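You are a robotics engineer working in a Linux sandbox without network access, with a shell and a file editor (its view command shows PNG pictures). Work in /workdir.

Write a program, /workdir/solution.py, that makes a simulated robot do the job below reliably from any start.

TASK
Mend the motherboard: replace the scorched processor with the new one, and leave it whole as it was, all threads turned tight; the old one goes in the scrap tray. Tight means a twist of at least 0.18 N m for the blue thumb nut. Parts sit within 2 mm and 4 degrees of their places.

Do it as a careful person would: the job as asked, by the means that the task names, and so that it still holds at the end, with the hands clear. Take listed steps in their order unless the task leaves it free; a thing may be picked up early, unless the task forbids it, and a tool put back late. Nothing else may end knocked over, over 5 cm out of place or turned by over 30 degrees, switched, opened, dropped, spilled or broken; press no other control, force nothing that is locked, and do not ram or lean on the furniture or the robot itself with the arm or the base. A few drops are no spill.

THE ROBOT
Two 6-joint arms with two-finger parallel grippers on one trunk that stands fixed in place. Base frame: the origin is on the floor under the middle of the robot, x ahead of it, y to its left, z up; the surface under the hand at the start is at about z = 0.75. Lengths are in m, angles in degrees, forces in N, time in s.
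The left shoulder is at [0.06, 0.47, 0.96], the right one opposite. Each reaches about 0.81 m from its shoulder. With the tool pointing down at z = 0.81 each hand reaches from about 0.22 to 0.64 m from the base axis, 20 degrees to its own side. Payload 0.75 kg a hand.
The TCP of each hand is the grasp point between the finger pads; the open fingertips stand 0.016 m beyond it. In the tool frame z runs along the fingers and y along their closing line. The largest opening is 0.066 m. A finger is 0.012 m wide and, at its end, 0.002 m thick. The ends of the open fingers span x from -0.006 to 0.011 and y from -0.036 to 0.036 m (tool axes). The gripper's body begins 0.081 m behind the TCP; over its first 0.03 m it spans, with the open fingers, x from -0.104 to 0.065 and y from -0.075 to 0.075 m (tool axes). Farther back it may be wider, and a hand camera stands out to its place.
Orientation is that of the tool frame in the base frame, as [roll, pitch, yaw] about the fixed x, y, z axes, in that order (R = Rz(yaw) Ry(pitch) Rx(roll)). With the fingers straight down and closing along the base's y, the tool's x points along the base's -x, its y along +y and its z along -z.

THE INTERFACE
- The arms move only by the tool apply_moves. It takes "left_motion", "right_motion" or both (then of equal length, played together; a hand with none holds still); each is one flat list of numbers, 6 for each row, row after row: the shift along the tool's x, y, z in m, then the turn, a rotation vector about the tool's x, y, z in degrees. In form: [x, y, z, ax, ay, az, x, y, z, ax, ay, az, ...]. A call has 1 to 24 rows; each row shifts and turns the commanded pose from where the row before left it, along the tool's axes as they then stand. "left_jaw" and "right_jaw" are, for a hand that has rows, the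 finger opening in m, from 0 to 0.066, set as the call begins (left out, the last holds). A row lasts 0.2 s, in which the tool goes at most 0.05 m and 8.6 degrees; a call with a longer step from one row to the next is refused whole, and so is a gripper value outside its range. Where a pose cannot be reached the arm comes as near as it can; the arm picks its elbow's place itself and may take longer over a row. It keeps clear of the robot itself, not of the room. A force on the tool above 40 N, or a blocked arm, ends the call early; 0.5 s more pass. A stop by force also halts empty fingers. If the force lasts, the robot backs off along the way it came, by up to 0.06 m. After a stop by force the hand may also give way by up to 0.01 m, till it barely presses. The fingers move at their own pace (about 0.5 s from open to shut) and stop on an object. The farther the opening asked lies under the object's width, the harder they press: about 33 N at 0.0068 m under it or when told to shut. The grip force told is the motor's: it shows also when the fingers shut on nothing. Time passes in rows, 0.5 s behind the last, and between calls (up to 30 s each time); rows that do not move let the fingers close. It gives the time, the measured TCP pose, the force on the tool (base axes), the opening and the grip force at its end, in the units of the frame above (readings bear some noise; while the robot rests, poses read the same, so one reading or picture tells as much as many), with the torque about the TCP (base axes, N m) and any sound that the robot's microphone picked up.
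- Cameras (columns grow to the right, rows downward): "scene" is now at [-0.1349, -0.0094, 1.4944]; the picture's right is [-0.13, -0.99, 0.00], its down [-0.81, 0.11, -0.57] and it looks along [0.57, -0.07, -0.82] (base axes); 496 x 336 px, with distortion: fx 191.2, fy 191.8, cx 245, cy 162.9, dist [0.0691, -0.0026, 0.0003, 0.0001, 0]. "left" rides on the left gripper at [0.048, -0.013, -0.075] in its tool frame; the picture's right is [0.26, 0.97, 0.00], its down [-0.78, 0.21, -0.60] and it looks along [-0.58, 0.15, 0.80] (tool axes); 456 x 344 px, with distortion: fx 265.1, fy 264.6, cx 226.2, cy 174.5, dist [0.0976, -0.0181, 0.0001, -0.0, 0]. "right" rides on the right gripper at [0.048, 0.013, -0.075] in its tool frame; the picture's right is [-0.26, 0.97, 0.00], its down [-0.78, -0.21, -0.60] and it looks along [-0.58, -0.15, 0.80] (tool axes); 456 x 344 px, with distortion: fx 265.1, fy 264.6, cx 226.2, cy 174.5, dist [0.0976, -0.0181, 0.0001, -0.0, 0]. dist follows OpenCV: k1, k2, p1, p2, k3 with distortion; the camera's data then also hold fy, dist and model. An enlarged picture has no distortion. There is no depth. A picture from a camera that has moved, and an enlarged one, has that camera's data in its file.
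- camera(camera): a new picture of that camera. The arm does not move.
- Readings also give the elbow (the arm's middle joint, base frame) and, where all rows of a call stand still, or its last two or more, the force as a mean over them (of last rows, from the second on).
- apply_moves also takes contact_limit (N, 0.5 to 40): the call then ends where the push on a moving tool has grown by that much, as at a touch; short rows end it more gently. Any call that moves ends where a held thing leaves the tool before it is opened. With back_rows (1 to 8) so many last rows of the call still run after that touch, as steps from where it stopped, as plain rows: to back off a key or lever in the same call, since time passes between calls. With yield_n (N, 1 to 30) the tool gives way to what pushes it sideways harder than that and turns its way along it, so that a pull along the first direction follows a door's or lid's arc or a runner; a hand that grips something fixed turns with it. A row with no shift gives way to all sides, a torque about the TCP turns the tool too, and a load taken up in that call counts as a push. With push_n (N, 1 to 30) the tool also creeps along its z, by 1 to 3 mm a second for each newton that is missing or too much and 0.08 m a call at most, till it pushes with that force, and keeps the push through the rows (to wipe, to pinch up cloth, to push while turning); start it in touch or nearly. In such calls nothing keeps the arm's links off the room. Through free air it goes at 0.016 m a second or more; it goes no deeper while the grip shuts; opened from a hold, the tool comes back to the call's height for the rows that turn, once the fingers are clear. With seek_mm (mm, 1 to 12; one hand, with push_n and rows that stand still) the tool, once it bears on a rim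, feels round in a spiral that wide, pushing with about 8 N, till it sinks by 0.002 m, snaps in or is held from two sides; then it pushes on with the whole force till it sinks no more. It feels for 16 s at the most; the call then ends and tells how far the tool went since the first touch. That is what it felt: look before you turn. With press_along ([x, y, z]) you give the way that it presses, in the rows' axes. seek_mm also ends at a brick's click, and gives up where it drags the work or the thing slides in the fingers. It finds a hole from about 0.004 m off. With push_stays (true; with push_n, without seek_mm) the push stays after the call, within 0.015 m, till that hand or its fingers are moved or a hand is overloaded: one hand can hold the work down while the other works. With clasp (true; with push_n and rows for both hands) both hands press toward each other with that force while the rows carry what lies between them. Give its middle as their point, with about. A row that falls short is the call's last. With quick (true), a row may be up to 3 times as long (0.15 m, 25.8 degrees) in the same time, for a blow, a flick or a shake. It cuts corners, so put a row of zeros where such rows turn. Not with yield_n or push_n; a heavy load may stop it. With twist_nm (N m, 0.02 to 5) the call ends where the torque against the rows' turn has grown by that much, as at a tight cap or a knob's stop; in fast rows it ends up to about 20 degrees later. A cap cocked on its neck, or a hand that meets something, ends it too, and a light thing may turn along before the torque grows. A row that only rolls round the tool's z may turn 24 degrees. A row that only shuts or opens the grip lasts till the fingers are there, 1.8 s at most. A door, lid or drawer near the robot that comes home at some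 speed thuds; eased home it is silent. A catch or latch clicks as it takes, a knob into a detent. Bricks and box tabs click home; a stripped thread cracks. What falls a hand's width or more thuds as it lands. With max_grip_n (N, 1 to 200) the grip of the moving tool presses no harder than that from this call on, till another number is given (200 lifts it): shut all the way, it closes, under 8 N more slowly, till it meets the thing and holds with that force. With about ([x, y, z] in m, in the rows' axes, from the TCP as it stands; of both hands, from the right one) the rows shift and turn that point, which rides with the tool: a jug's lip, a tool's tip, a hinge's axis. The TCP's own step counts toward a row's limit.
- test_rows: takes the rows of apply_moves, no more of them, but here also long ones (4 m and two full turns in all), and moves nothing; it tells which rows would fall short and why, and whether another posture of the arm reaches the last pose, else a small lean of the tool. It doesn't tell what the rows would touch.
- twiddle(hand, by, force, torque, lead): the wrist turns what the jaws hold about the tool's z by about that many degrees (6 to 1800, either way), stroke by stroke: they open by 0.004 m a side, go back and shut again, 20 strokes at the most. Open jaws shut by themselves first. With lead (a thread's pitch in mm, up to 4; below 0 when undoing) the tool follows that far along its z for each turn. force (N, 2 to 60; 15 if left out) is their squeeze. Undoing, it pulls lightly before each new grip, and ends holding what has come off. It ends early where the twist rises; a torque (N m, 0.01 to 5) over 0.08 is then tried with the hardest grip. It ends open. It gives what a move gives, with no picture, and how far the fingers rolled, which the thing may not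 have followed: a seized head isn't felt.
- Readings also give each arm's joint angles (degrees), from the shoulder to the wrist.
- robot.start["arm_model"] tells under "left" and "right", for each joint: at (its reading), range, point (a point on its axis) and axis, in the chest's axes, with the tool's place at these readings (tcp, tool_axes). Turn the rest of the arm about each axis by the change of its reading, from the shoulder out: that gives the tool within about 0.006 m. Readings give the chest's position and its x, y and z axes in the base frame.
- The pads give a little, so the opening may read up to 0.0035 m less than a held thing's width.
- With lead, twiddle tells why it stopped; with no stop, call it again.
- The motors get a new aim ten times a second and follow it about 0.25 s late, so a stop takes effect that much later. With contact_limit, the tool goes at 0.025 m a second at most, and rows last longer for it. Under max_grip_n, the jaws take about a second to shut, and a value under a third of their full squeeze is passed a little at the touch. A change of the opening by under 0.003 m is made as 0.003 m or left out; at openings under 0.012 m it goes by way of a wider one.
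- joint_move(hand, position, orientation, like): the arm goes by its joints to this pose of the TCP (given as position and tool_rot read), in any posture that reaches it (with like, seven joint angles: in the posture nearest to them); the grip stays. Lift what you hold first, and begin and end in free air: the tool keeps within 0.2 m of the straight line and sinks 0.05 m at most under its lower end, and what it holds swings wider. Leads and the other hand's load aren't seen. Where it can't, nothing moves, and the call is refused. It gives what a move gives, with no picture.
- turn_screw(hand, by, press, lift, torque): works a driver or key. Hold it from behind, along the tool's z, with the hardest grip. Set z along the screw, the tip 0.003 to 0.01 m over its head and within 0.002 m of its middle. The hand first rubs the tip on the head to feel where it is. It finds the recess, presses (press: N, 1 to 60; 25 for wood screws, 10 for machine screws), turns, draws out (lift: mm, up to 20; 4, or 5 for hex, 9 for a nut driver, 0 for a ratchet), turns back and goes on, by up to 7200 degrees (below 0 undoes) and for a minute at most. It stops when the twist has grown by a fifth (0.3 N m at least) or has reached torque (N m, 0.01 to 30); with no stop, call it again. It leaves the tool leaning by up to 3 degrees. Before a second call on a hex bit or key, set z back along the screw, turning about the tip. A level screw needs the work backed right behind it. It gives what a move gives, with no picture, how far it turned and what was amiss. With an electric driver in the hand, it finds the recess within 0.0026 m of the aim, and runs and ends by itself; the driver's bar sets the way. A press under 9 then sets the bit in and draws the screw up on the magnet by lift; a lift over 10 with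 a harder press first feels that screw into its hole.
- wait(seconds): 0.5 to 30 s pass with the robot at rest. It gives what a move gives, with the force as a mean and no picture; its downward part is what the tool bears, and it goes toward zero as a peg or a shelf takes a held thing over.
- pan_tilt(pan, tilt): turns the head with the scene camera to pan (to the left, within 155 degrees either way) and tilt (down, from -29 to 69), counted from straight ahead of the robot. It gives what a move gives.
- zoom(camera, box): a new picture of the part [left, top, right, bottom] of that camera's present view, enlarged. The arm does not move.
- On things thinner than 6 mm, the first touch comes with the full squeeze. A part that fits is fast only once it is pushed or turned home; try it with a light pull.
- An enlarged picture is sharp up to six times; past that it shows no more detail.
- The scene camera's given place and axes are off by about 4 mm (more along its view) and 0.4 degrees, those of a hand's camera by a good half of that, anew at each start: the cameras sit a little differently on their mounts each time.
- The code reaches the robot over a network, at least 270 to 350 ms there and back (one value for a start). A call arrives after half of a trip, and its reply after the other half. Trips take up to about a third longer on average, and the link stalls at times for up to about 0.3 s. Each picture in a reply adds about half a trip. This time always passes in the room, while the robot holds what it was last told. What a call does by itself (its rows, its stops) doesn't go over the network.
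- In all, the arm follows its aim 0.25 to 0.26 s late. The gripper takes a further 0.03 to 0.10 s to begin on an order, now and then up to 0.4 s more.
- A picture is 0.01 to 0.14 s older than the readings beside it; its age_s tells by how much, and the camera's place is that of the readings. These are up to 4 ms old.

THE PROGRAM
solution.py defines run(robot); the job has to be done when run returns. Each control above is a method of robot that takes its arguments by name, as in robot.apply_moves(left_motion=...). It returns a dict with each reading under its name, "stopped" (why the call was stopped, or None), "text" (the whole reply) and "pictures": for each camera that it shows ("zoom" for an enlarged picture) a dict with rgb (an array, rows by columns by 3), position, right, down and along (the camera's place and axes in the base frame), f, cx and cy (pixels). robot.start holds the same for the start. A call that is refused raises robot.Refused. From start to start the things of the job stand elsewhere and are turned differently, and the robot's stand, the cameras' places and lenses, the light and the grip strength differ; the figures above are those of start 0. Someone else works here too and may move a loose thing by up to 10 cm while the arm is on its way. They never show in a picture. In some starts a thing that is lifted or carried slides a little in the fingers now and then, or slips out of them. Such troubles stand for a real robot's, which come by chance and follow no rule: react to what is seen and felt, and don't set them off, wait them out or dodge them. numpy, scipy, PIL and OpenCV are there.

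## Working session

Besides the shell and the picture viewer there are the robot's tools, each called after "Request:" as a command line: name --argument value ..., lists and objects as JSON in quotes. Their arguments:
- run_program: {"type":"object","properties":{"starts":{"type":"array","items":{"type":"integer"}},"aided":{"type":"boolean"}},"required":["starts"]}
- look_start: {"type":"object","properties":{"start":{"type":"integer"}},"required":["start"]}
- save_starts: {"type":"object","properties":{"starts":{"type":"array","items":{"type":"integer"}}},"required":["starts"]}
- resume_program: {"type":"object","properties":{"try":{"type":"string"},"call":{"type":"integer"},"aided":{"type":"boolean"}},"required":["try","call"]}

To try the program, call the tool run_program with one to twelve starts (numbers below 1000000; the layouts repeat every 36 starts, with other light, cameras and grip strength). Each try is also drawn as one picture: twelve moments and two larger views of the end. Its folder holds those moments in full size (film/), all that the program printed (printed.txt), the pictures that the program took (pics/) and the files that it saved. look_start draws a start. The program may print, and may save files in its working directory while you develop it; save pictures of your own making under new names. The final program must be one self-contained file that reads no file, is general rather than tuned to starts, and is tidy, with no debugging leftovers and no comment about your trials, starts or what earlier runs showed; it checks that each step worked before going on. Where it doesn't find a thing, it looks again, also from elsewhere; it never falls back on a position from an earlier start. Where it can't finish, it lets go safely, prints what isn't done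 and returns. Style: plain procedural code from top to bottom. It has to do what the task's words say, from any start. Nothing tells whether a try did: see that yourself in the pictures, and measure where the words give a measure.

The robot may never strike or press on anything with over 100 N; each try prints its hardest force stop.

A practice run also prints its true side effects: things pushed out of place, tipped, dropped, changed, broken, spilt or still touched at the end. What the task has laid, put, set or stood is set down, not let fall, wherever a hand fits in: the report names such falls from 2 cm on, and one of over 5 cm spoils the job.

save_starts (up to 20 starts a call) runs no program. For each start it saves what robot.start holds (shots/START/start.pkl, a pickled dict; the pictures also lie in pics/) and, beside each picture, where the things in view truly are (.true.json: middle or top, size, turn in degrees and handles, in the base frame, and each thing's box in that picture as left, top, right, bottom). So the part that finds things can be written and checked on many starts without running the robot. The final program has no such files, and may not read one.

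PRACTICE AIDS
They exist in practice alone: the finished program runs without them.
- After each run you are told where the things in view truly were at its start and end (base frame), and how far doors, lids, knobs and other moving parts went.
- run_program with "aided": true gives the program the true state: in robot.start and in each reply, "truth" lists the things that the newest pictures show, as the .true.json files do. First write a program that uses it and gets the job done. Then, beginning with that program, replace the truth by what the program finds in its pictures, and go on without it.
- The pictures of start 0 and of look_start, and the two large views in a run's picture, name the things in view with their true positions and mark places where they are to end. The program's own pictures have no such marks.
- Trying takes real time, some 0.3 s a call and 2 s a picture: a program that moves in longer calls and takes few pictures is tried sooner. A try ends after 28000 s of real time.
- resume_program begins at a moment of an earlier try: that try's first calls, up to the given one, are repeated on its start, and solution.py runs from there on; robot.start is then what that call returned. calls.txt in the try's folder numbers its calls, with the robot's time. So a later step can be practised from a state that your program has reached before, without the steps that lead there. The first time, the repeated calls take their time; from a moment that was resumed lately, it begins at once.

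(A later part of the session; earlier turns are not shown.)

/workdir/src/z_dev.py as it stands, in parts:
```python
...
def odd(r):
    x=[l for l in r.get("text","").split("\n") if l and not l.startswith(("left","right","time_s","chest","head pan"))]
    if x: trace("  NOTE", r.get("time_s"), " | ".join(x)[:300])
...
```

View /workdir/runs/028_start33/film.png

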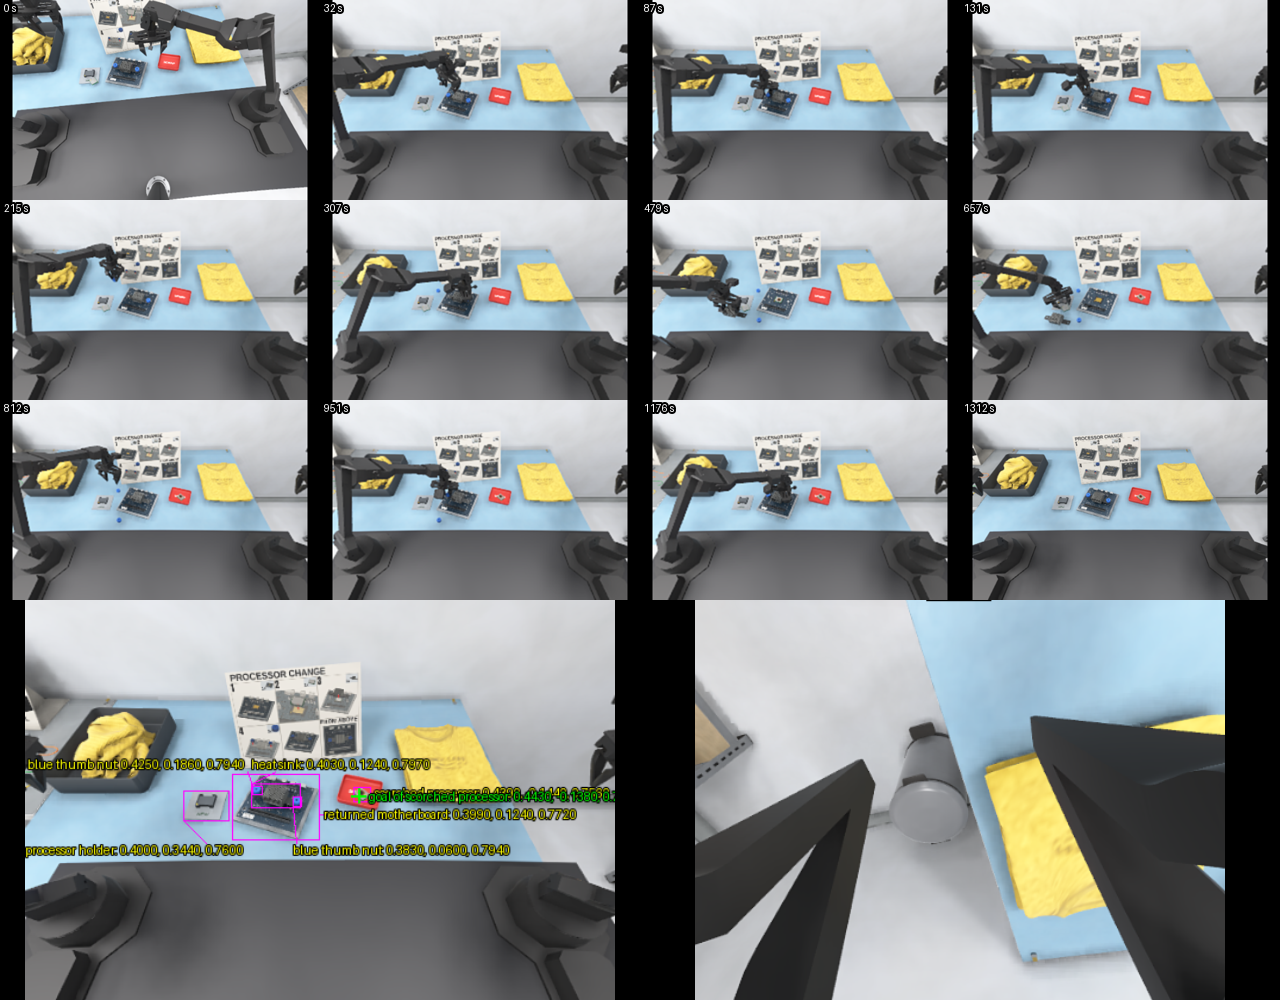

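```bash
cd /workdir && grep -v -E "^(steer|view|look)" runs/028_start33/trace.txt | cut -c1-200 | head -150
```

```text
STEP 0 find the board 1.2
STEP 1 undo the thumb nuts 52.7
UNSCREW left -1.18 150 0.4716
   shut t 73.9 [-66.71  -0.52 791.53] aim-read [ 2.6   5.91 10.67] roll -150 F [0.9, -0.4, 0.0] [-0.03, 0.14, 0.05] 0.0248 33.1 
   turned 300 t 78.3 [-66.97  -0.78 792.69] aim-read [ 1.97  6.63 10.  ] roll 148 F [4.1, -2.7, -2.1] [0.0, 0.17, -0.12] 0.0248 33.1 
probe 0.0 -> -0.1 [435.06 186.14 792.8 ]
   shut t 92.1 [-66.86  -0.34 792.48] aim-read [2.76 5.79 9.5 ] roll -150 F [-1.3, 0.9, 0.2] [0.01, -0.27, -0.05] 0.0248 33.3 
   turned 600 t 96.5 [-66.73  -0.44 793.26] aim-read [1.73 6.53 9.86] roll 147 F [3.8, -2.9, -1.4] [0.14, 0.4, -0.01] 0.0248 33 
probe 0.0 -> -0.0 [435.36 185.83 793.26]
   shut t 110.5 [-66.68  -1.2  791.21] aim-read [ 2.55  6.55 10.19] roll -150 F [4.2, -3.4, 0.5] [0.11, 0.24, 0.07] 0.0248 33.5 
   turned 900 t 114.9 [-67.19  -1.1  792.08] aim-read [1.56 6.77 9.6 ] roll 147 F [-4.3, 2.4, -0.1] [-0.26, -0.11, 0.01] 0.0248 32.4 
probe 0.0 -> 0.0 [434.91 186.58 792.08]
   shut t 127 [-66.76   0.26 792.46] aim-read [2.64 5.31 9.25] roll -150 F [5.3, -3.9, 0.5] [0.38, 0.03, 0.0] 0.0248 32.9 
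   turned 1200 t 131.4 [-65.81  -0.02 793.56] aim-read [1.38 6.43 9.4 ] roll 147 F [-1.1, 0.6, -3.2] [-0.06, -0.3, -0.1] 0.0248 33.1 
probe 0.0 -> 0.0 [435.6  184.83 793.56]
   shut t 143.8 [-67.11   0.31 793.07] aim-read [2.98 5.17 8.72] roll -151 F [1.6, -1.9, -0.3] [0.17, -0.18, -0.04] 0.0248 32.4 
   turned 1500 t 148.2 [-66.02  -0.   793.54] aim-read [1.35 6.62 9.8 ] roll 147 F [1.3, -2.2, -1.8] [-0.23, -0.07, -0.04] 0.0248 33.2 
probe -7.0 -> -0.2 [435.36 185.01 793.74]
probe 0.0 -> 0.1 [435.49 185.02 793.64]
   shut t 162.5 [-66.74  -0.38 792.15] aim-read [2.54 5.86 9.29] roll -150 F [0.8, -0.1, -0.3] [0.02, 0.22, 0.03] 0.0248 32.8 
   turned 1799 t 166.9 [-66.86  -0.61 792.82] aim-read [1.92 6.64 9.57] roll 148 F [-4.5, 2.4, -2.7] [-0.09, -0.36, -0.06] 0.0248 32.9 
probe -7.0 -> -0.1 [435.18 186.01 792.92]
probe 0.0 -> -0.0 [435.19 186.09 792.93]
   shut t 181.1 [-66.74  -0.36 791.38] aim-read [ 2.64  5.87 10.04] roll -150 F [1.0, -0.3, -0.8] [0.0, 0.11, 0.08] 0.0248 33.3 
   turned 2099 t 185.5 [-66.47  -0.5  792.36] aim-read [1.62 6.66 9.49] roll 147 F [-1.2, 0.8, 0.5] [-0.13, 0.07, 0.04] 0.0248 33.1 
probe -7.0 -> -0.1 [435.06 185.6  792.46]
probe 0.0 -> 0.1 [435.17 185.58 792.37]
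   shut t 198.8 [-67.32   0.51 793.07] aim-read [3.24 5.13 8.63] roll -151 F [-0.9, 0.1, 0.7] [0.02, -0.31, -0.07] 0.0248 33.2 
   turned 2399 t 203.3 [-65.59   0.05 794.24] aim-read [1.18 7.05 9.2 ] roll 147 F [-1.7, 0.7, -1.9] [-0.06, -0.15, -0.03] 0.0248 33.3 
probe -7.0 -> -8.9 [438.01 183.01 803.12]
see first thumb nut 0.9531 <438.4 183.3 842.8 yaw 112.6 tilt 0.7> board <-65.2 3.3 842.8 yaw -139.3 tilt 0.7> hand [-1.1   0.13  0.55]
spot 1.513 <504.0 264.0 750.0 yaw -30.0 tilt 0.0>
SET DOWN first thumb nut <504.0 264.0 750.0 yaw -30.0 tilt 0.0>
see first thumb nut 0.9219 <503.7 264.8 770.1 yaw -30.2 tilt 0.6> board <-163.0 39.9 770.1 yaw 78.0 tilt 0.6> hand [-1.24  0.18  0.64]
probe 5.0 -> 5.9 [500.47 267.22 754.35]
probe 5.0 -> 2.4 [498.94 267.77 751.9 ]
probe 5.0 -> 0.1 [499.03 267.79 751.81]
see first thumb nut 0.9688 <499.9 267.5 751.3 yaw -30.0 tilt 2.0> board <-164.4 35.5 751.3 yaw 78.1 tilt 2.0> hand [-0.98  0.16  0.41]
probe 0.0 -> -0.1 [498.93 267.9  751.91]
UNSCREW left -1.18 150 0.5297
   shut t 258.3 [ 66.81  -0.33 792.86] aim-read [ 2.52  5.17 11.64] roll -151 F [1.5, -1.1, -0.7] [-0.23, 0.01, 0.0] 0.0243 32.6 
   turned 300 t 262.8 [ 67.16  -0.65 793.47] aim-read [ 2.09  4.53 12.28] roll 147 F [7.2, -10.8, -3.1] [0.42, 0.15, -0.08] 0.0243 32.8 
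probe 0.0 -> -0.0 [393.56  58.64 793.47]
   shut t 276.6 [ 66.52  -0.12 791.11] aim-read [ 2.72  4.75 12.38] roll -150 F [1.3, -2.5, -0.1] [0.11, 0.03, -0.05] 0.0243 33.3 
   turned 600 t 281 [ 67.22  -0.56 792.14] aim-read [ 2.06  4.65 11.49] roll 147 F [-1.7, 2.5, 0.6] [-0.21, -0.07, -0.01] 0.0243 32.7 
probe 0.0 -> 0.1 [393.76  58.55 792.04]
   shut t 298.4 [ 66.77   0.39 794.52] aim-read [2.4  4.02 8.5 ] roll -151 F [5.5, -5.3, 0.8] [0.24, 0.36, 0.03] 0.0243 33.2 
   turned 900 t 302.9 [ 67.56  -0.39 795.24] aim-read [ 2.1   4.2  10.31] roll 147 F [-0.9, -0.1, -2.4] [-0.25, -0.09, -0.04] 0.0243 32.7 
probe 0.0 -> 0.0 [393.72  58.28 795.24]
   shut t 319.9 [ 66.85  -1.55 790.46] aim-read [ 1.76  5.14 10.62] roll -151 F [0.7, -2.3, 0.5] [-0.09, 0.07, -0.01] 0.0243 33.6 
   turned 1200 t 324.4 [ 66.07  -1.42 791.5 ] aim-read [1.62 3.66 8.97] roll 147 F [-3.9, 4.6, 0.0] [-0.36, -0.18, 0.03] 0.0243 33.2 
probe 0.0 -> 0.1 [393.32  59.92 791.4 ]
   shut t 341.1 [ 66.53  -2.82 788.76] aim-read [ 2.18  6.64 12.9 ] roll -151 F [-1.2, 2.2, -0.2] [-0.24, -0.06, -0.02] 0.024 32.6 
   turned 1499 t 345.5 [ 65.03  -1.54 789.48] aim-read [1.43 3.51 9.48] roll 147 F [10.2, -11.6, 1.8] [0.31, 0.23, 0.01] 0.024 33.2 
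probe -7.0 -> -0.0 [393.35  60.89 789.5 ]
probe 0.0 -> 0.0 [393.45  60.89 789.5 ]
   shut t 360.5 [ 66.42  -0.6  790.97] aim-read [ 2.12  4.65 10.63] roll -151 F [2.0, -2.2, 0.6] [0.02, 0.07, 0.02] 0.0243 33.4 
   turned 1799 t 364.9 [ 66.54  -0.69 791.61] aim-read [1.6  4.23 9.94] roll 147 F [0.8, -0.7, 0.5] [0.03, 0.17, 0.01] 0.0243 32.6 
probe -7.0 -> 0.1 [393.7   59.29 791.53]
probe 0.0 -> 0.0 [393.8   59.29 791.53]
   shut t 382.8 [ 66.59  -1.19 790.01] aim-read [ 2.24  5.31 12.11] roll -151 F [0.8, -1.3, 0.0] [-0.19, 0.0, 0.04] 0.0243 32.5 
   turned 2099 t 387.2 [ 66.26  -1.5  790.84] aim-read [1.66 4.37 9.97] roll 146 F [-3.8, 4.5, 0.1] [-0.27, -0.11, 0.06] 0.0243 32.6 
probe -7.0 -> -0.0 [393.    59.71 790.86]
probe 0.0 -> 0.0 [393.13  59.71 790.86]
   shut t 403.7 [ 66.76  -0.98 791.22] aim-read [ 2.16  4.52 10.4 ] roll -152 F [1.3, -1.8, -0.5] [-0.07, 0.07, 0.02] 0.0243 33.5 
   turned 2399 t 408.2 [ 66.61  -1.59 791.45] aim-read [ 1.88  4.3  10.84] roll 146 F [5.9, -6.8, -0.3] [0.21, 0.27, 0.02] 0.0243 32.8 
probe -7.0 -> -5.4 [394.    58.7  796.89]
see second thumb nut 0.8852 <393.5 57.9 840.1 yaw 98.3 tilt 1.0> board <67.9 -0.5 840.1 yaw -153.6 tilt 1.0> hand [ 0.94  0.12 -1.4 ]
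spot 2.416 <284.0 220.0 750.0 yaw -45.0 tilt 0.0>
SET DOWN second thumb nut <284.0 220.0 750.0 yaw -45.0 tilt 0.0>
see second thumb nut 0.918 <283.8 221.1 768.6 yaw -44.7 tilt 0.6> board <-53.1 -155.5 768.6 yaw 63.4 tilt 0.6> hand [ 0.81  0.16 -1.25]
probe 5.0 -> 4.2 [282.89 222.81 752.72]
probe 5.0 -> 2.5 [282.21 223.69 750.26]
probe 5.0 -> -0.0 [282.19 223.71 750.27]
see second thumb nut 0.9508 <281.6 224.4 751.8 yaw -44.9 tilt 1.9> board <-55.5 -158.7 751.8 yaw 63.3 tilt 1.9> hand [ 1.02  0.06 -1.41]
probe 0.0 -> 0.0 [282.18 223.69 750.27]
STEP 2 take the heat sink off 439.1
see heat sink 0.795 <415.2 123.5 779.9 yaw -109.0 tilt 0.3> board <-0.9 -0.3 779.9 yaw -0.8 tilt 0.3> hand [-14.36  -2.53  72.07]
crowding 0.7778 0.7778
PICK heat sink left 1 -1.18
see heat sink 0.75 <414.9 122.9 779.5 yaw -108.2 tilt 1.0> board <-0.2 -0.3 779.5 yaw 0.0 tilt 1.0> hand [-0.59 -0.12 59.76]
see heat sink 0.8555 <416.1 123.2 779.2 yaw -108.5 tilt 1.9> board <-0.8 0.6 779.2 yaw -0.3 tilt 1.9> hand [-2.27 -1.15 45.52]
see heat sink 0.8692 <415.9 123.3 779.4 yaw -109.0 tilt 0.9> board <-0.9 0.5 779.4 yaw -0.8 tilt 0.9> hand [-0.6  -0.24 12.1 ]
   shut t 472.4 [ -0.26  -0.91 791.63] aim-read [2.63 5.16 9.6 ] roll 24 F [-1.1, 1.0, 0.8] [-0.11, -0.11, 0.03] 0.0594 33.3 
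see heat sink 0.752 <413.4 124.3 826.7 yaw -108.4 tilt 0.2> board <-1.1 -2.2 826.7 yaw -0.2 tilt 0.2> hand [-0.05  0.12 11.85]
spot 3.849 <288.0 344.0 750.0 yaw -105.0 tilt 0.0>
SET DOWN heat sink <288.0 344.0 750.0 yaw -105.0 tilt 0.0>
see heat sink 0.6855 <289.5 344.1 770.1 yaw -105.1 tilt 0.5> board <-171.1 -188.6 770.1 yaw 3.1 tilt 0.5> hand [-1.07  0.03 11.67]
probe 5.0 -> 5.9 [284.84 346.83 763.64]
probe 5.0 -> 1.4 [285.07 347.19 762.26]
probe 5.0 -> 0.1 [285.37 347.07 762.16]
see heat sink 0.768 <286.6 347.1 749.5 yaw -104.8 tilt 2.1> board <-173.0 -192.3 749.5 yaw 3.4 tilt 2.1> hand [-1.41  0.43 12.59]
probe 0.0 -> -0.1 [285.55 346.94 762.26]
STEP 3 put the scorched processor in the tray 499.5
see scorched processor 0.9341 <414.4 123.0 775.4 yaw -108.1 tilt 0.5> board <-0.1 -0.6 775.4 yaw 0.1 tilt 0.5> hand [-15.31  -2.43  75.91]
crowding 0.9603 0.8968
BRING scorched processor 355.8 1.207 0.07745 False
PICK scorched processor left 0 -1.18
see scorched processor 0.973 <415.4 122.9 774.6 yaw -108.1 tilt 0.5> board <-0.3 0.3 774.6 yaw 0.1 tilt 0.5> hand [ 0.12 -0.12 30.11]
see scorched processor 0.9865 <415.0 122.6 774.1 yaw -108.2 tilt 0.5> board <0.0 0.0 774.1 yaw -0.0 tilt 0.5> hand [-1.66  1.12 16.4 ]
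probe 4.2 -> 5.4 [415.53 122.87 770.99]
see scorched processor 0.9189 <415.3 122.6 774.2 yaw -108.3 tilt 0.3> board <-0.0 0.4 774.2 yaw -0.1 tilt 0.3> hand [-0.32 -0.11 -3.24]
   shut t 534.7 [ -0.42   0.32 770.99] aim-read [ 3.35  4.35 10.99] roll -65 F [4.0, -5.2, 0.7] [-0.06, -0.05, 0.01] 0.0362 33 
see scorched processor 0.9469 <416.3 124.8 843.5 yaw -108.2 tilt 1.2> board <-2.4 0.7 843.5 yaw 0.0 tilt 1.2> hand [ 0.08  0.11 -4.05]
spot 1.882 <308.0 -20.0 750.0 yaw -60.0 tilt 0.0>
SET DOWN scorched processor <308.0 -20.0 750.0 yaw -60.0 tilt 0.0>
see scorched processor 0.8496 <307.8 -16.5 767.7 yaw -59.9 tilt 0.3> board <165.7 -58.3 767.7 yaw 48.4 tilt 0.3> hand [ 0.05  0.17 -4.06]
probe 5.0 -> 5.0 [307.52 -17.93 750.09]
probe 5.0 -> 0.1 [307.52 -17.83 749.99]
see scorched processor 0.886 <307.7 -17.8 753.8 yaw -59.9 tilt 0.6> board <167.0 -57.9 753.8 yaw 48.3 tilt 0.6> hand [-0.09  0.19 -3.82]
probe 0.0 -> -0.1 [307.56 -17.8  750.06]
see scorched processor 0.9281 <305.2 -21.0 750.4 yaw -60.1 tilt 1.9> board <170.8 -59.4 750.4 yaw 48.2 tilt 1.9> hand [-12.06  -0.5  102.33]
crowding 0 0
BRING scorched processor 1.648 0.333 0.07745 True
PICK scorched processor right 1 -1.18
see scorched processor 0.9655 <305.1 -20.0 751.6 yaw -60.3 tilt 1.1> board <169.9 -59.8 751.6 yaw 47.9 tilt 1.1> hand [-2.43  1.72 28.47]
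see scorched processor 0.9586 <305.5 -20.6 750.0 yaw -60.1 tilt 1.1> board <170.3 -59.2 750.0 yaw 48.1 tilt 1.1> hand [-1.44  0.46 17.77]
probe 4.1 -> 1.1 [305.52 -19.67 751.11]
probe 3.0 -> 0.1 [305.58 -19.66 751.02]
see scorched processor 0.9793 <305.9 -20.5 750.2 yaw -60.3 tilt 0.9> board <170.1 -58.9 750.2 yaw 48.0 tilt 0.9> hand [ 0.12 -0.88  0.86]
   shut t 595.4 [169.63 -59.57 751.12] aim-read [-5.7   1.38  8.34] roll 32 F [-1.1, -0.6, 0.9] [0.23, -0.19, -0.03] 0.0437 32.6 
see scorched processor 0.8678 <306.0 -19.6 837.2 yaw -60.3 tilt 0.6> board <169.3 -59.1 837.2 yaw 47.9 tilt 0.6> hand [-0.21 -0.06  0.98]
SET DOWN scorched processor <453.8 -140.0 754.0 yaw 39.9 tilt 0.0>
see scorched processor 0.8347 <453.8 -139.9 775.3 yaw 40.0 tilt 0.5> board <237.3 118.9 775.3 yaw 148.3 tilt 0.5> hand [-0.19 -0.05  0.81]
probe 5.0 -> 5.7 [ 451.89 -142.78  759.18]
probe 5.0 -> 5.1 [ 449.41 -145.05  754.1 ]
probe 5.0 -> 0.2 [ 448.96 -145.08  753.9 ]
see scorched processor 0.9339 <449.0 -145.0 753.2 yaw 40.0 tilt 2.1> board <243.7 116.0 753.2 yaw 148.2 tilt 2.1> hand [-0.07 -0.04  0.71]
probe 0.0 -> -0.7 [ 448.8  -145.33  754.6 ]
STEP 4 fit the new processor 632.7
see new processor 0.8563 <365.6 321.7 756.4 yaw -148.1 tilt 1.8> board <-173.6 -109.2 756.4 yaw -39.9 tilt 1.8> hand [-19.61  -3.45  88.49]
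crowding 0.05556 0.2302
BRING new processor 2.105 1.17 1.192 True
PICK new processor left 2 -1.18
see new processor 0.9932 <365.1 320.5 757.2 yaw -148.3 tilt 0.4> board <-172.3 -109.4 757.2 yaw -40.0 tilt 0.4> hand [ 1.4  -0.95 27.61]
see new processor 0.9932 <364.9 320.5 757.1 yaw -148.4 tilt 0.4> board <-172.2 -109.5 757.1 yaw -40.1 tilt 0.4> hand [ 1.12  0.02 16.83]
probe 6.1 -> 4.0 [367.17 320.14 757.34]
probe 2.1 -> -0.0 [367.37 320.09 757.35]
see new processor 0.9932 <365.2 320.7 757.0 yaw -148.2 tilt 0.4> board <-172.5 -109.3 757.0 yaw -40.0 tilt 0.4> hand [1.52 1.69 0.38]
   shut t 668.1 [-173.86 -106.88  757.63] aim-read [2.52 3.15 2.1 ] roll 51 F [3.4, -1.2, 6.7] [0.17, 0.47, -0.06] 0.0362 33.3 
see new processor 0.9487 <366.8 321.1 839.1 yaw -148.4 tilt 0.7> board <-173.3 -107.9 839.1 yaw -40.2 tilt 0.7> hand [1.96 0.14 0.53]
INSERT new processor
see new processor 0.9655 <416.0 124.5 794.9 yaw -108.0 tilt 0.7> board <-2.1 0.3 794.9 yaw 0.2 tilt 0.7> hand [1.94 0.09 0.41]
probe 9.0 -> 6.3 [415.97 124.45 774.98]
see new processor 0.9391 <414.9 123.0 774.1 yaw -108.1 tilt 0.8> board <-0.3 -0.2 774.1 yaw 0.2 tilt 0.8> hand [1.58 0.2  1.05]
probe 5.0 -> 0.1 [415.82 124.41 775.03]
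see new processor 0.9316 <415.1 123.0 774.1 yaw -108.2 tilt 0.8> board <-0.3 0.0 774.1 yaw 0.1 tilt 0.8> hand [1.56 0.2  1.03]
probe 0.0 -> -0.1 [415.95 124.3  775.13]
see new processor 0.9524 <415.3 122.8 774.3 yaw -108.2 tilt 0.4> board <-0.2 0.2 774.3 yaw -0.0 tilt 0.4> hand [ 1.67 -0.96 17.14]
STEP 5 put the heat sink back 706.2
```

```bash
cd /workdir && grep -v -E "^(steer|view|look|probe 0.0)" runs/028_start33/trace.txt | sed -n '/STEP 5/,$p' | sed -E 's/aim-read \[[^]]*\]//' | cut -c1-170
```

```text
STEP 5 put the heat sink back 706.2
see heat sink 0.875 <286.0 349.9 748.7 yaw -104.2 tilt 0.6> board <-175.5 -193.6 748.7 yaw 4.0 tilt 0.6> hand [-17.83  -3.11  95.04]
crowding 0.1429 0.1667
BRING heat sink 0.5337 0.2876 1.192 True
PICK heat sink left 1 -1.18
see heat sink 0.7806 <285.2 349.6 749.2 yaw -104.6 tilt 0.5> board <-175.0 -194.3 749.2 yaw 3.6 tilt 0.5> hand [-0.23 -0.25 58.69]
see heat sink 0.7802 <287.5 349.2 747.8 yaw -104.5 tilt 0.5> board <-175.3 -192.0 747.8 yaw 3.7 tilt 0.5> hand [-0.45 -0.11 46.95]
see heat sink 0.7385 <288.3 349.1 747.7 yaw -104.7 tilt 0.4> board <-175.4 -191.2 747.7 yaw 3.6 tilt 0.4> hand [-0.81 -0.84 12.86]
   shut t 747.5 [-176.08 -191.71  760.81]  roll 11 F [1.9, -0.9, 1.4] [0.21, 0.37, 0.03] 0.0594 32.6 
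see heat sink 0.7559 <288.0 352.3 827.1 yaw -104.0 tilt 0.5> board <-178.3 -192.5 827.1 yaw 4.2 tilt 0.5> hand [-0.07  0.32 12.36]
INSERT heat sink
see heat sink 0.7891 <412.2 122.8 809.6 yaw -108.1 tilt 1.3> board <0.7 -2.8 809.6 yaw 0.1 tilt 1.3> hand [ 0.06  0.31 12.46]
probe 10.1 -> 4.4 [415.63 122.11 802.22]
see heat sink 0.7087 <416.7 121.0 790.9 yaw -108.6 tilt 1.4> board <1.1 2.1 790.9 yaw -0.4 tilt 1.4> hand [-0.16  0.09 11.39]
probe 7.2 -> 5.9 [414.65 123.51 796.71]
see heat sink 0.8145 <414.8 123.4 784.9 yaw -108.3 tilt 0.1> board <-0.6 -0.4 784.9 yaw -0.1 tilt 0.1> hand [-0.22  0.19 11.64]
probe 5.0 -> 0.8 [414.75 123.18 791.07]
see heat sink 0.8016 <414.9 123.5 778.6 yaw -108.2 tilt 1.6> board <-0.8 -0.4 778.6 yaw 0.1 tilt 1.6> hand [-0.23  0.52 12.43]
see heat sink 0.8222 <414.2 123.8 779.3 yaw -108.6 tilt 0.4> board <-0.8 -1.1 779.3 yaw -0.4 tilt 0.4> hand [-0.68 -0.07 47.29]
STEP 6 tighten the thumb nuts 802.6
see first thumb nut 0.9875 <502.9 266.8 750.2 yaw -30.0 tilt 4.5> board <-164.4 38.3 750.2 yaw 78.2 tilt 4.5> hand [-20.61  -5.64 100.39]
crowding 0 0
PICK first thumb nut left 0 -1.18
see first thumb nut 0.9 <501.9 268.0 751.0 yaw -30.0 tilt 1.7> board <-165.2 37.0 751.0 yaw 78.3 tilt 1.7> hand [ 1.4  -0.55 38.42]
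see first thumb nut 0.9375 <501.6 268.2 751.0 yaw -30.0 tilt 1.5> board <-165.3 36.7 751.0 yaw 78.3 tilt 1.5> hand [ 0.89 -0.7  27.68]
see first thumb nut 0.95 <501.4 268.1 751.2 yaw -30.0 tilt 2.2> board <-165.2 36.5 751.2 yaw 78.3 tilt 2.2> hand [-0.34 -0.36  1.84]
   shut t 834.7 [-165.93   36.52  753.32]  roll -7 F [-0.5, -0.3, 0.2] [-0.1, -0.09, 0.06] 0.0248 32.6 
see first thumb nut 0.9524 <501.7 270.8 839.8 yaw -29.6 tilt 2.9> board <-167.8 35.9 839.8 yaw 78.7 tilt 2.9> hand [-0.47  0.28  1.76]
START NUT 150
see first thumb nut 0.9365 <436.0 187.2 815.7 yaw 113.1 tilt 0.8> board <-67.8 -0.3 815.7 yaw -138.7 tilt 0.8> hand [-0.32  0.2   1.67]
probe 10.6 -> 4.0 [433.63 184.52 796.55]
see first thumb nut 0.9375 <433.3 184.4 794.7 yaw 113.1 tilt 0.8> board <-64.3 -2.0 794.7 yaw -138.7 tilt 0.8> hand [-0.33  0.2   1.7 ]
probe -4.0 -> -6.9 [435.63 183.39 803.26]
probe 10.0 -> 5.6 [436.54 185.56 794.33]
see first thumb nut 0.9683 <436.2 185.7 792.5 yaw 112.9 tilt 1.3> board <-66.5 0.4 792.5 yaw -138.8 tilt 1.3> hand [-0.08  0.23  1.7 ]
sunk 2.072
   started -300 t 884.5 [-67.76   0.99 793.18]  roll -149 F [-0.5, -1.3, -0.6] [0.01, -0.07, 0.0] 0.0248 33.3 
probe -7.0 -> -0.0 [437.14 186.69 793.19]
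   shut t 903.4 [-66.78   0.39 791.81]  roll 147 F [5.1, -5.4, 0.1] [0.3, 0.16, -0.05] 0.0248 33.2 
   turned -300 t 909.8 [-67.39   0.62 791.05]  roll -150 F [7.1, -5.2, -1.3] [0.23, 0.14, -0.04] 0.0248 33.6 
   shut t 926.1 [-67.22  -0.08 792.4 ]  roll 146 F [1.4, -2.2, -0.5] [0.07, -0.22, 0.01] 0.0246 32.5 
   turned -300 t 932.6 [-67.93   0.26 791.24]  roll -151 F [7.4, -4.8, -0.2] [0.21, 0.08, 0.01] 0.0246 33.4 
   shut t 944.8 [-67.41  -0.11 792.37]  roll 148 F [2.7, -2.7, -0.3] [0.21, 0.3, 0.01] 0.0243 32.7 
   turned -300 t 950.8 [-67.37   0.14 791.5 ]  roll -150 F [8.2, -6.2, -0.2] [0.23, 0.16, 0.02] 0.0243 32.7 
   shut t 967 [-67.11  -0.12 791.29]  roll 147 F [8.4, -7.7, -0.4] [0.22, 0.37, 0.03] 0.0243 33.5 
   turned -300 t 973.4 [-67.53   0.36 790.94]  roll -151 F [3.5, -3.4, -0.4] [0.37, 0.14, -0.03] 0.0243 33.3 
   shut t 989.5 [-66.78   0.17 792.6 ]  roll 146 F [-1.4, 0.6, 0.1] [0.05, -0.18, 0.0] 0.0246 33.6 
   turned -300 t 996 [-67.34   0.5  791.55]  roll -151 F [6.4, -3.4, 0.2] [0.56, 0.11, 0.03] 0.0246 32.8 
   shut t 1009 [-67.09  -0.14 791.55]  roll 147 F [4.8, -4.3, 0.1] [0.27, 0.3, 0.0] 0.0248 33 
   turned -299 t 1015 [-67.43  -0.04 790.59]  roll -150 F [6.8, -5.0, -1.0] [0.33, 0.11, -0.01] 0.0248 33.2 
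   shut t 1032 [-66.54   0.48 792.37]  roll 147 F [1.4, -1.0, 0.0] [0.15, -0.04, 0.0] 0.0246 33.2 
  NOTE 1035 stopped in row 7 (left hand): the torque grew by the amount asked; the commanded pose is now the measured one
   turned -114 t 1035 [-67.96   0.32 792.09]  roll 34 F [-3.6, 3.6, -0.1] [-0.45, -0.22, -0.21] 0.0243 33 stopped in row 7 (left hand): the torque grew by the amount aske
   shut t 1058 [-66.83   0.19 790.48]  roll 8 F [4.0, -2.7, 0.2] [0.27, 0.12, -0.01] 0.0243 32.8 
twists [0.0, 0.09, 0.19, 0.2, 0.26, 0.25, 0.35, 0.36, 0.32]
see first thumb nut 0.925 <435.4 186.4 786.9 yaw 0.1 tilt 2.9> board <-66.9 -0.5 786.9 yaw 108.3 tilt 2.9> hand [ 0.99 -0.38  3.38]
see second thumb nut 0.925 <281.5 224.6 750.8 yaw -44.8 tilt 3.1> board <-55.2 -158.6 750.8 yaw 63.3 tilt 3.1> hand [-22.44   1.68  94.59]
crowding 0 0.01587
PICK second thumb nut left 0 -1.18
see second thumb nut 0.9625 <279.8 226.0 751.1 yaw -44.7 tilt 1.0> board <-56.0 -160.6 751.1 yaw 63.4 tilt 1.0> hand [ 0.26 -0.26 38.61]
see second thumb nut 0.9375 <281.2 224.8 750.5 yaw -43.8 tilt 1.3> board <-55.3 -158.9 750.5 yaw 64.3 tilt 1.3> hand [-2.92 -0.49 25.89]
see second thumb nut 0.9625 <281.1 224.8 750.5 yaw -43.8 tilt 1.6> board <-55.3 -159.0 750.5 yaw 64.3 tilt 1.6> hand [-0.07 -0.49  2.72]
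   shut t 1106 [ -55.34 -158.51  753.14]  roll 2 F [-0.8, 0.2, 0.2] [-0.19, -0.25, -0.02] 0.0243 32.9 
see second thumb nut 0.9508 <281.6 224.7 837.6 yaw -43.9 tilt 2.5> board <-55.4 -158.5 837.6 yaw 64.2 tilt 2.5> hand [-0.19  0.08  2.48]
START NUT 150
see second thumb nut 0.9355 <396.2 60.6 812.4 yaw 98.8 tilt 0.7> board <64.9 1.4 812.4 yaw -153.1 tilt 0.7> hand [-0.21  0.13  2.4 ]
probe 10.2 -> 3.7 [390.6   59.67 797.2 ]
see second thumb nut 0.9683 <390.4 59.3 795.1 yaw 99.6 tilt 0.6> board <68.0 -3.6 795.1 yaw -152.3 tilt 0.6> hand [0.12 0.12 2.11]
probe -4.0 -> -2.0 [390.73  58.82 799.21]
probe 9.2 -> 4.3 [394.62  59.73 795.25]
see second thumb nut 0.9677 <394.5 58.7 793.0 yaw 99.1 tilt 1.6> board <67.3 0.4 793.0 yaw -152.7 tilt 1.6> hand [0.92 0.18 2.03]
sunk 1.86
   started -300 t 1150 [ 66.15  -0.02 793.83]  roll -151 F [-2.3, 3.1, -2.3] [-0.3, -0.16, -0.03] 0.0243 32.8 
probe -7.0 -> -0.0 [394.33  59.85 793.84]
   shut t 1164 [ 65.7   -0.09 792.96]  roll 147 F [-1.8, 3.4, 0.2] [-0.19, -0.13, 0.03] 0.0243 32.6 
   turned -300 t 1168 [ 66.18  -0.02 792.  ]  roll -150 F [8.4, -10.5, 0.8] [0.37, 0.24, 0.02] 0.0243 32.6 
   shut t 1183 [ 66.07  -0.03 791.07]  roll 147 F [1.8, -1.5, -0.1] [0.02, 0.2, -0.01] 0.0243 32.5 
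   turned -300 t 1188 [ 66.08   0.04 790.22]  roll -151 F [3.1, -4.2, -0.2] [0.04, 0.19, 0.01] 0.0243 33.3 
   shut t 1200 [ 65.56  -0.6  792.01]  roll 147 F [-0.8, 2.1, -0.2] [-0.06, -0.14, -0.03] 0.0243 32.8 
   turned -300 t 1206 [ 66.04  -0.69 791.03]  roll -151 F [-1.9, 2.2, 0.1] [-0.16, -0.03, 0.05] 0.0243 33 
   shut t 1218 [ 65.25  -0.26 791.54]  roll 147 F [0.7, -2.8, -0.3] [-0.06, 0.07, 0.06] 0.0243 33 
   turned -300 t 1222 [ 66.3   -0.4  790.78]  roll -150 F [5.2, -5.0, -0.1] [0.03, 0.27, 0.02] 0.0243 32.7 
   shut t 1236 [ 65.87  -0.21 791.73]  roll 148 F [-5.7, 7.4, 0.6] [-0.24, -0.36, -0.04] 0.0243 33.6 
   turned -300 t 1242 [ 66.35  -0.23 790.95]  roll -150 F [2.2, -2.2, -0.7] [-0.19, 0.03, 0.09] 0.0243 32.9 
   shut t 1255 [ 65.32  -0.6  791.  ]  roll 148 F [-1.7, 1.4, 0.3] [0.18, 0.09, -0.02] 0.0243 32.5 
   turned -300 t 1261 [ 66.15  -0.85 790.03]  roll -150 F [5.1, -7.4, 1.3] [0.32, 0.25, 0.05] 0.0243 32.4 
   shut t 1273 [ 65.78   0.06 791.67]  roll 148 F [8.2, -10.0, 1.7] [0.4, 0.28, -0.05] 0.0243 33.2 
  NOTE 1275 stopped in row 6 (left hand): the torque grew by the amount asked; the commanded pose is now the measured one
   turned -82 t 1275 [ 65.52   1.01 791.42]  roll 65 F [9.5, -10.2, 2.3] [0.34, 0.35, -0.31] 0.0243 33.4 stopped in row 6 (left hand): the torque grew by the amount asked
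   shut t 1295 [ 66.72  -0.56 789.34]  roll 8 F [6.0, -7.2, -0.2] [0.35, 0.18, 0.02] 0.0243 32.9 
twists [0.0, 0.23, 0.36, 0.43, 0.46]
see second thumb nut 0.9494 <393.8 59.6 787.2 yaw 0.0 tilt 2.6> board <66.6 -0.5 787.2 yaw 108.1 tilt 2.6> hand [ 0.11 -0.21  2.04]
DONE
```

```bash
cd /workdir && grep -v -E "^(steer|view|look|probe 0.0)" runs/028_start12/trace.txt | sed -E 's/aim-read \[[^]]*\]//' | cut -c1-190 | head -90
```

```text
STEP 0 find the board 1.2
STEP 1 undo the thumb nuts 55.3
UNSCREW left -1.18 150 0.5097
   shut t 81 [-66.75  -0.13 791.91]  roll -147 F [4.9, -6.8, -0.1] [0.38, 0.05, 0.05] 0.0248 33.5 
   turned 300 t 85.5 [-66.73  -0.83 792.61]  roll 151 F [-5.3, 5.0, 0.0] [-0.25, -0.25, -0.01] 0.0248 32.6 
   shut t 99.2 [-66.27   0.79 792.21]  roll -147 F [-2.4, 1.9, -0.3] [0.17, -0.13, -0.01] 0.0248 32.5 
   turned 600 t 103.7 [-65.28  -0.87 792.63]  roll 151 F [6.9, -8.6, 1.5] [0.22, 0.43, -0.05] 0.0248 33.2 
   shut t 119 [-65.52   0.88 792.54]  roll -147 F [-2.0, 2.8, 0.1] [-0.37, -0.19, -0.01] 0.0248 32.6 
   turned 899 t 123.5 [-64.87  -1.11 793.25]  roll 151 F [8.5, -10.4, -0.9] [0.24, 0.33, -0.05] 0.0248 33.3 
   shut t 137.4 [-66.24  -0.07 792.47]  roll -148 F [1.8, -2.9, 0.5] [0.15, 0.01, -0.06] 0.0248 32.6 
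   turned 1199 t 141.8 [-66.21  -1.2  792.99]  roll 151 F [-2.7, 2.6, -0.2] [-0.2, -0.18, 0.03] 0.0246 33.2 
   shut t 153.8 [-66.67   0.19 792.78]  roll -147 F [-2.1, 2.3, 0.3] [-0.34, -0.12, 0.01] 0.0248 33.2 
   turned 1499 t 158.3 [-66.26  -0.73 793.79]  roll 151 F [2.1, -3.1, -0.1] [0.28, 0.04, -0.07] 0.0248 32.5 
probe -7.0 -> -0.1 [395.86  87.51 793.9 ]
   shut t 172.2 [-66.52  -0.08 792.86]  roll -147 F [3.1, -3.5, -0.1] [-0.06, -0.04, 0.01] 0.0248 33.2 
   turned 1798 t 176.8 [-66.26  -0.89 793.77]  roll 151 F [-0.4, 1.8, 0.5] [-0.26, -0.16, -0.05] 0.0248 33.2 
probe -7.0 -> -0.1 [395.74  87.29 793.89]
   shut t 192.4 [-66.86   0.   791.28]  roll -147 F [5.2, -7.8, 0.4] [0.28, 0.04, -0.03] 0.0248 33.6 
   turned 2098 t 197 [-66.86  -0.42 791.98]  roll 151 F [-1.9, 1.7, 0.2] [-0.23, -0.09, 0.03] 0.0248 33.1 
probe -7.0 -> -0.1 [395.79  88.11 792.08]
   shut t 211 [-66.61   0.19 792.48]  roll -147 F [1.2, -2.2, 0.7] [-0.08, -0.06, 0.03] 0.0248 33 
   turned 2399 t 215.4 [-66.14   0.95 795.8 ]  roll 151 F [6.6, -7.8, -0.3] [0.14, 0.23, -0.02] 0.0248 32.8 
probe -7.0 -> -9.0 [398.46  87.15 804.78]
see first thumb nut 0.9206 <398.4 87.6 840.5 yaw 101.5 tilt 1.2> board <-65.4 1.6 840.5 yaw 166.2 tilt 1.2> hand [-0.15  0.05 -0.26]
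spot 1.666 <324.0 160.0 750.0 yaw -45.0 tilt 0.0>
SET DOWN first thumb nut <324.0 160.0 750.0 yaw -45.0 tilt 0.0>
see first thumb nut 0.7667 <324.5 161.9 772.0 yaw -44.9 tilt 0.5> board <-164.1 -33.3 772.0 yaw 19.8 tilt 0.5> hand [-0.52  0.08  0.07]
probe 5.0 -> 5.0 [322.42 163.04 754.  ]
probe 5.0 -> 3.5 [320.9  164.58 750.47]
probe 5.0 -> 0.1 [320.6  164.83 750.37]
see first thumb nut 0.9016 <320.9 164.6 750.4 yaw -44.9 tilt 2.2> board <-168.1 -35.5 750.4 yaw 19.7 tilt 2.2> hand [-0.33  0.06 -0.11]
UNSCREW right 7 85 0.5887
   shut t 279.3 [ 66.27  -0.66 789.85]  roll 84 F [16.6, 20.1, 0.5] [-0.19, 0.36, -0.08] 0.0243 33.3 
   turned 170 t 286.8 [ 69.25   0.69 788.43]  roll -92 F [5.5, 4.0, 2.2] [0.24, -0.16, -0.04] 0.0244 32.7 
   shut t 307.1 [ 65.93  -0.3  792.49]  roll 85 F [-6.6, -8.3, 0.9] [0.25, -0.13, 0.04] 0.0248 33.3 
   turned 339 t 314.5 [ 68.84   1.   791.27]  roll -92 F [9.5, 9.9, 2.1] [0.02, 0.09, -0.05] 0.0248 33.2 
   shut t 332.9 [ 66.17   0.12 791.42]  roll 85 F [1.2, 0.5, -0.2] [-0.04, -0.21, 0.05] 0.0248 33 
   turned 509 t 340.3 [ 68.08   0.5  790.63]  roll -92 F [-13.1, -14.5, -6.2] [0.28, -0.37, -0.05] 0.0248 32.9 
  NOTE 347.9 stops so far: 1, the hardest at 40 N | stopped in row 17 (right hand): the force on the tool passed its limit at 40 N (the readings are from after the stop); the commanded pose 
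  NOTE 350.4 stops so far: 2, the hardest at 40 N | stopped in row 5 (right hand): the force on the tool passed its limit at 40 N (the readings are from after the stop); the commanded pose i
  NOTE 352.1 stops so far: 3, the hardest at 40 N | stopped in row 4 (right hand): the force on the tool passed its limit at 40 N (the readings are from after the stop); the commanded pose i
  NOTE 355.1 stops so far: 3, the hardest at 40 N
  NOTE 357.2 stops so far: 3, the hardest at 40 N
  NOTE 358.9 stops so far: 3, the hardest at 40 N
   shut t 358.9 [ 65.31  -0.55 800.02]  roll 85 F [-1.6, -1.9, 0.2] [0.03, 0.01, -0.02] 0.0241 32.9 
  NOTE 364.6 stops so far: 3, the hardest at 40 N
  NOTE 366.3 stops so far: 3, the hardest at 40 N
   turned 679 t 366.3 [ 67.8    0.13 799.29]  roll -92 F [-13.9, -14.2, -8.3] [0.38, -0.14, -0.05] 0.0241 33.2 
  NOTE 368.2 stops so far: 3, the hardest at 40 N
  NOTE 369.5 stops so far: 3, the hardest at 40 N
  NOTE 372.2 stops so far: 3, the hardest at 40 N
  NOTE 373.2 stops so far: 3, the hardest at 40 N
  NOTE 378.9 stops so far: 3, the hardest at 40 N
  NOTE 380.4 stops so far: 3, the hardest at 40 N
  NOTE 384.6 stops so far: 3, the hardest at 40 N
  NOTE 386.3 stops so far: 3, the hardest at 40 N
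  NOTE 389.1 stops so far: 3, the hardest at 40 N
  NOTE 391.1 stops so far: 3, the hardest at 40 N
  NOTE 392.8 stops so far: 3, the hardest at 40 N
  NOTE 394.5 stops so far: 3, the hardest at 40 N
  NOTE 396.1 stops so far: 3, the hardest at 40 N
   shut t 396.1 [ 66.04   0.32 792.8 ]  roll 85 F [-11.0, -15.8, -0.6] [0.32, -0.19, 0.07] 0.0248 33 
  NOTE 401.8 stops so far: 3, the hardest at 40 N
  NOTE 403.5 stops so far: 3, the hardest at 40 N
   turned 848 t 403.5 [ 69.09   1.28 792.  ]  roll -92 F [5.0, 4.7, -0.5] [0.16, 0.05, -0.06] 0.0248 32.5 
  NOTE 405.4 stops so far: 3, the hardest at 40 N
  NOTE 406.7 stops so far: 3, the hardest at 40 N
  NOTE 411.1 stops so far: 4, the hardest at 40 N | stopped in row 18 (right hand): the force on the tool passed its limit at 40 N (the readings are from after the stop); the commanded pose 
  NOTE 413.7 stops so far: 5, the hardest at 40 N | stopped in row 5 (right hand): the force on the tool passed its limit at 40 N (the readings are from after the stop); the commanded pose i
  NOTE 417 stops so far: 5, the hardest at 40 N
  NOTE 419 stops so far: 5, the hardest at 40 N
  NOTE 420.8 stops so far: 5, the hardest at 40 N
  NOTE 422.5 stops so far: 5, the hardest at 40 N
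   shut t 422.5 [ 61.15   4.5  804.42]  roll 84 F [2.1, 3.8, 2.4] [-0.08, 0.13, -0.04] 0 26 
  NOTE 425.2 stops so far: 5, the hardest at 40 N
  NOTE 426.3 stops so far: 5, the hardest at 40 N
  NOTE 431.9 stops so far: 5, the hardest at 40 N
  NOTE 434 stops so far: 5, the hardest at 40 N
  NOTE 439.9 stops so far: 5, the hardest at 40 N
  NOTE 441.4 stops so far: 5, the hardest at 40 N
see second thumb nut 0.9625 <451.9 -34.3 790.8 yaw -65.0 tilt 1.9> board <67.2 -1.5 790.8 yaw -0.0 tilt 1.9> hand [-43.29  -0.14  61.15]
crowding 0.8175 0.8889
PICK second thumb nut right 1 4
  NOTE 444.8 stops so far: 5, the hardest at 40 N
  NOTE 446 stops so far: 5, the hardest at 40 N
  NOTE 448.1 stops so far: 5, the hardest at 40 N
  NOTE 449.7 stops so far: 5, the hardest at 40 N
see second thumb nut 0.9375 <450.9 -33.5 791.2 yaw -65.1 tilt 2.5> board <66.1 -2.0 791.2 yaw -0.2 tilt 2.5> hand [ 2.35  1.17 38.09]
  NOTE 452.2 stops so far: 5, the hardest at 40 N
see second thumb nut 0.95 <452.1 -33.4 789.9 yaw -65.0 tilt 2.7> board <66.5 -0.9 789.9 yaw -0.1 tilt 2.7> hand [ 0.27  0.24 26.27]
```

```bash
cd /workdir && sed -i 's/"chest","head pan"))\]/"chest","head pan","stops so far"))]/' src/z_dev.py && sed -n '/UNSCREW right/,/turned 679/p' runs/028_start12/trace.txt | grep -v -E "^view|stops so far: [0-9], the hardest at 40 N$" | cut -c1-260; grep -n -E " (34[0-9]|35[0-3])\.[0-9]" runs/028_start12/calls.txt | cut -c1-300 | head -20
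```

```text
UNSCREW right 7 85 0.5887
look 190 [2.6 -1.0 -1.2|0.2 -0.0 0.1]
steer [1.3 1.3 -1.9|0.1 -0.5 0.1] [-0.23 -2.25 -0.14] 264.5
steer [0.8 0.5 -0.2|0.0 -0.3 -0.2] [-0.38 -0.92  0.88] 266.2
steer [0.7 0.8 5.2|-0.1 -0.2 -0.3] [-0.03  0.25  1.08] 268.1
steer [0.5 1.6 0.3|0.3 -0.3 0.2] [ 0.57 -1.49 -0.72] 269.8
look 196 [-0.1 -0.3 -0.4|0.1 0.2 -0.2]
steer [-0.7 2.0 0.6|-0.0 -0.1 0.0] [ 1.78 -0.91 -0.29] 272.7
steer [1.8 0.3 3.4|-0.6 -0.7 0.0] [-1.24 -0.33  0.2 ] 274.4
steer [1.0 1.7 1.2|-0.5 -0.1 -0.1] [ 0.2  -1.56  0.63] 276
steer [1.7 1.8 2.0|-0.5 -0.2 -0.0] [-0.24 -1.82  0.34] 277.7
   shut t 279.3 [ 66.27  -0.66 789.85] aim-read [-2.53  4.58 14.54] roll 84 F [16.6, 20.1, 0.5] [-0.19, 0.36, -0.08] 0.0243 33.3 
   turned 170 t 286.8 [ 69.25   0.69 788.43] aim-read [-5.47  4.41 15.35] roll -92 F [5.5, 4.0, 2.2] [0.24, -0.16, -0.04] 0.0244 32.7 
probe 0.0 -> -0.2 [455.04 -34.64 788.64]
look 149 [0.2 0.6 -0.3|0.3 0.0 0.2]
steer [1.9 2.0 4.7|0.2 -0.4 -0.1] [-0.31 -1.34  0.52] 300.3
steer [1.1 1.6 1.7|-0.1 0.1 0.1] [ 0.08 -1.39 -0.01] 302
steer [1.2 1.0 0.2|-0.4 0.3 0.0] [-0.33 -1.42  0.21] 303.8
steer [0.4 0.3 -0.5|-0.5 0.5 0.2] [-0.17 -0.6  -0.6 ] 305.4
   shut t 307.1 [ 65.93  -0.3  792.49] aim-read [-2.35  4.44 11.9 ] roll 85 F [-6.6, -8.3, 0.9] [0.25, -0.13, 0.04] 0.0248 33.3 
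   turned 339 t 314.5 [ 68.84   1.   791.27] aim-read [-4.69  3.47 14.19] roll -92 F [9.5, 9.9, 2.1] [0.02, 0.09, -0.05] 0.0248 33.2 
probe 0.0 -> -0.1 [455.05 -34.17 791.37]
look 151 [-0.0 0.3 0.1|0.1 0.1 -0.0]
steer [0.1 -1.4 -3.8|0.1 -0.2 -0.1] [-0.92 -0.06  0.38] 327.8
steer [0.6 0.4 1.8|0.7 -0.5 0.0] [-0.18 -0.16 -0.04] 329.5
steer [-0.6 -0.3 0.6|0.7 -0.3 0.0] [ 0.32  0.78 -0.18] 331.2
   shut t 332.9 [ 66.17   0.12 791.42] aim-read [-2.78  5.1  15.37] roll 85 F [1.2, 0.5, -0.2] [-0.04, -0.21, 0.05] 0.0248 33 
   turned 509 t 340.3 [ 68.08   0.5  790.63] aim-read [-4.49  4.75 16.57] roll -92 F [-13.1, -14.5, -6.2] [0.28, -0.37, -0.05] 0.0248 32.9 
probe 0.0 -> -0.1 [454.59 -33.49 790.73]
  NOTE 347.9 stops so far: 1, the hardest at 40 N | stopped in row 17 (right hand): the force on the tool passed its limit at 40 N (the readings are from after the stop); the commanded pose is now the measured one
look 212 [-0.7 0.4 -0.6|-0.2 -0.4 0.0]
  NOTE 350.4 stops so far: 2, the hardest at 40 N | stopped in row 5 (right hand): the force on the tool passed its limit at 40 N (the readings are from after the stop); the commanded pose is now the measured one
steer [19.9 9.7 8.6|2.5 -4.5 -53.2] [-13.68 -14.88 201.91] 350.4
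  NOTE 352.1 stops so far: 3, the hardest at 40 N | stopped in row 4 (right hand): the force on the tool passed its limit at 40 N (the readings are from after the stop); the commanded pose is now the measured one
steer [20.4 9.1 5.0|2.2 -4.3 -42.1] [-13.28 -15.72 160.95] 352.1
steer [-2.8 -3.6 -16.9|-1.0 1.1 -0.1] [-0.09  0.18  0.25] 355.1
steer [-1.1 -3.0 -8.4|-0.8 0.5 0.2] [-0.99  0.71 -0.68] 357.2
   shut t 358.9 [ 65.31  -0.55 800.02] aim-read [-1.34  4.62  2.81] roll 85 F [-1.6, -1.9, 0.2] [0.03, 0.01, -0.02] 0.0241 32.9 
   turned 679 t 366.3 [ 67.8    0.13 799.29] aim-read [-2.43  4.   10.8 ] roll -92 F [-13.9, -14.2, -8.3] [0.38, -0.14, -0.05] 0.0241 33.2 
159:159 340.3 s apply_moves
160:160 342.1 s apply_moves
161:161 343.6 s apply_moves
162:162 347.9 s apply_moves
163:163 348.2 s camera
164:164 350.4 s apply_moves
165:165 352.1 s apply_moves
```

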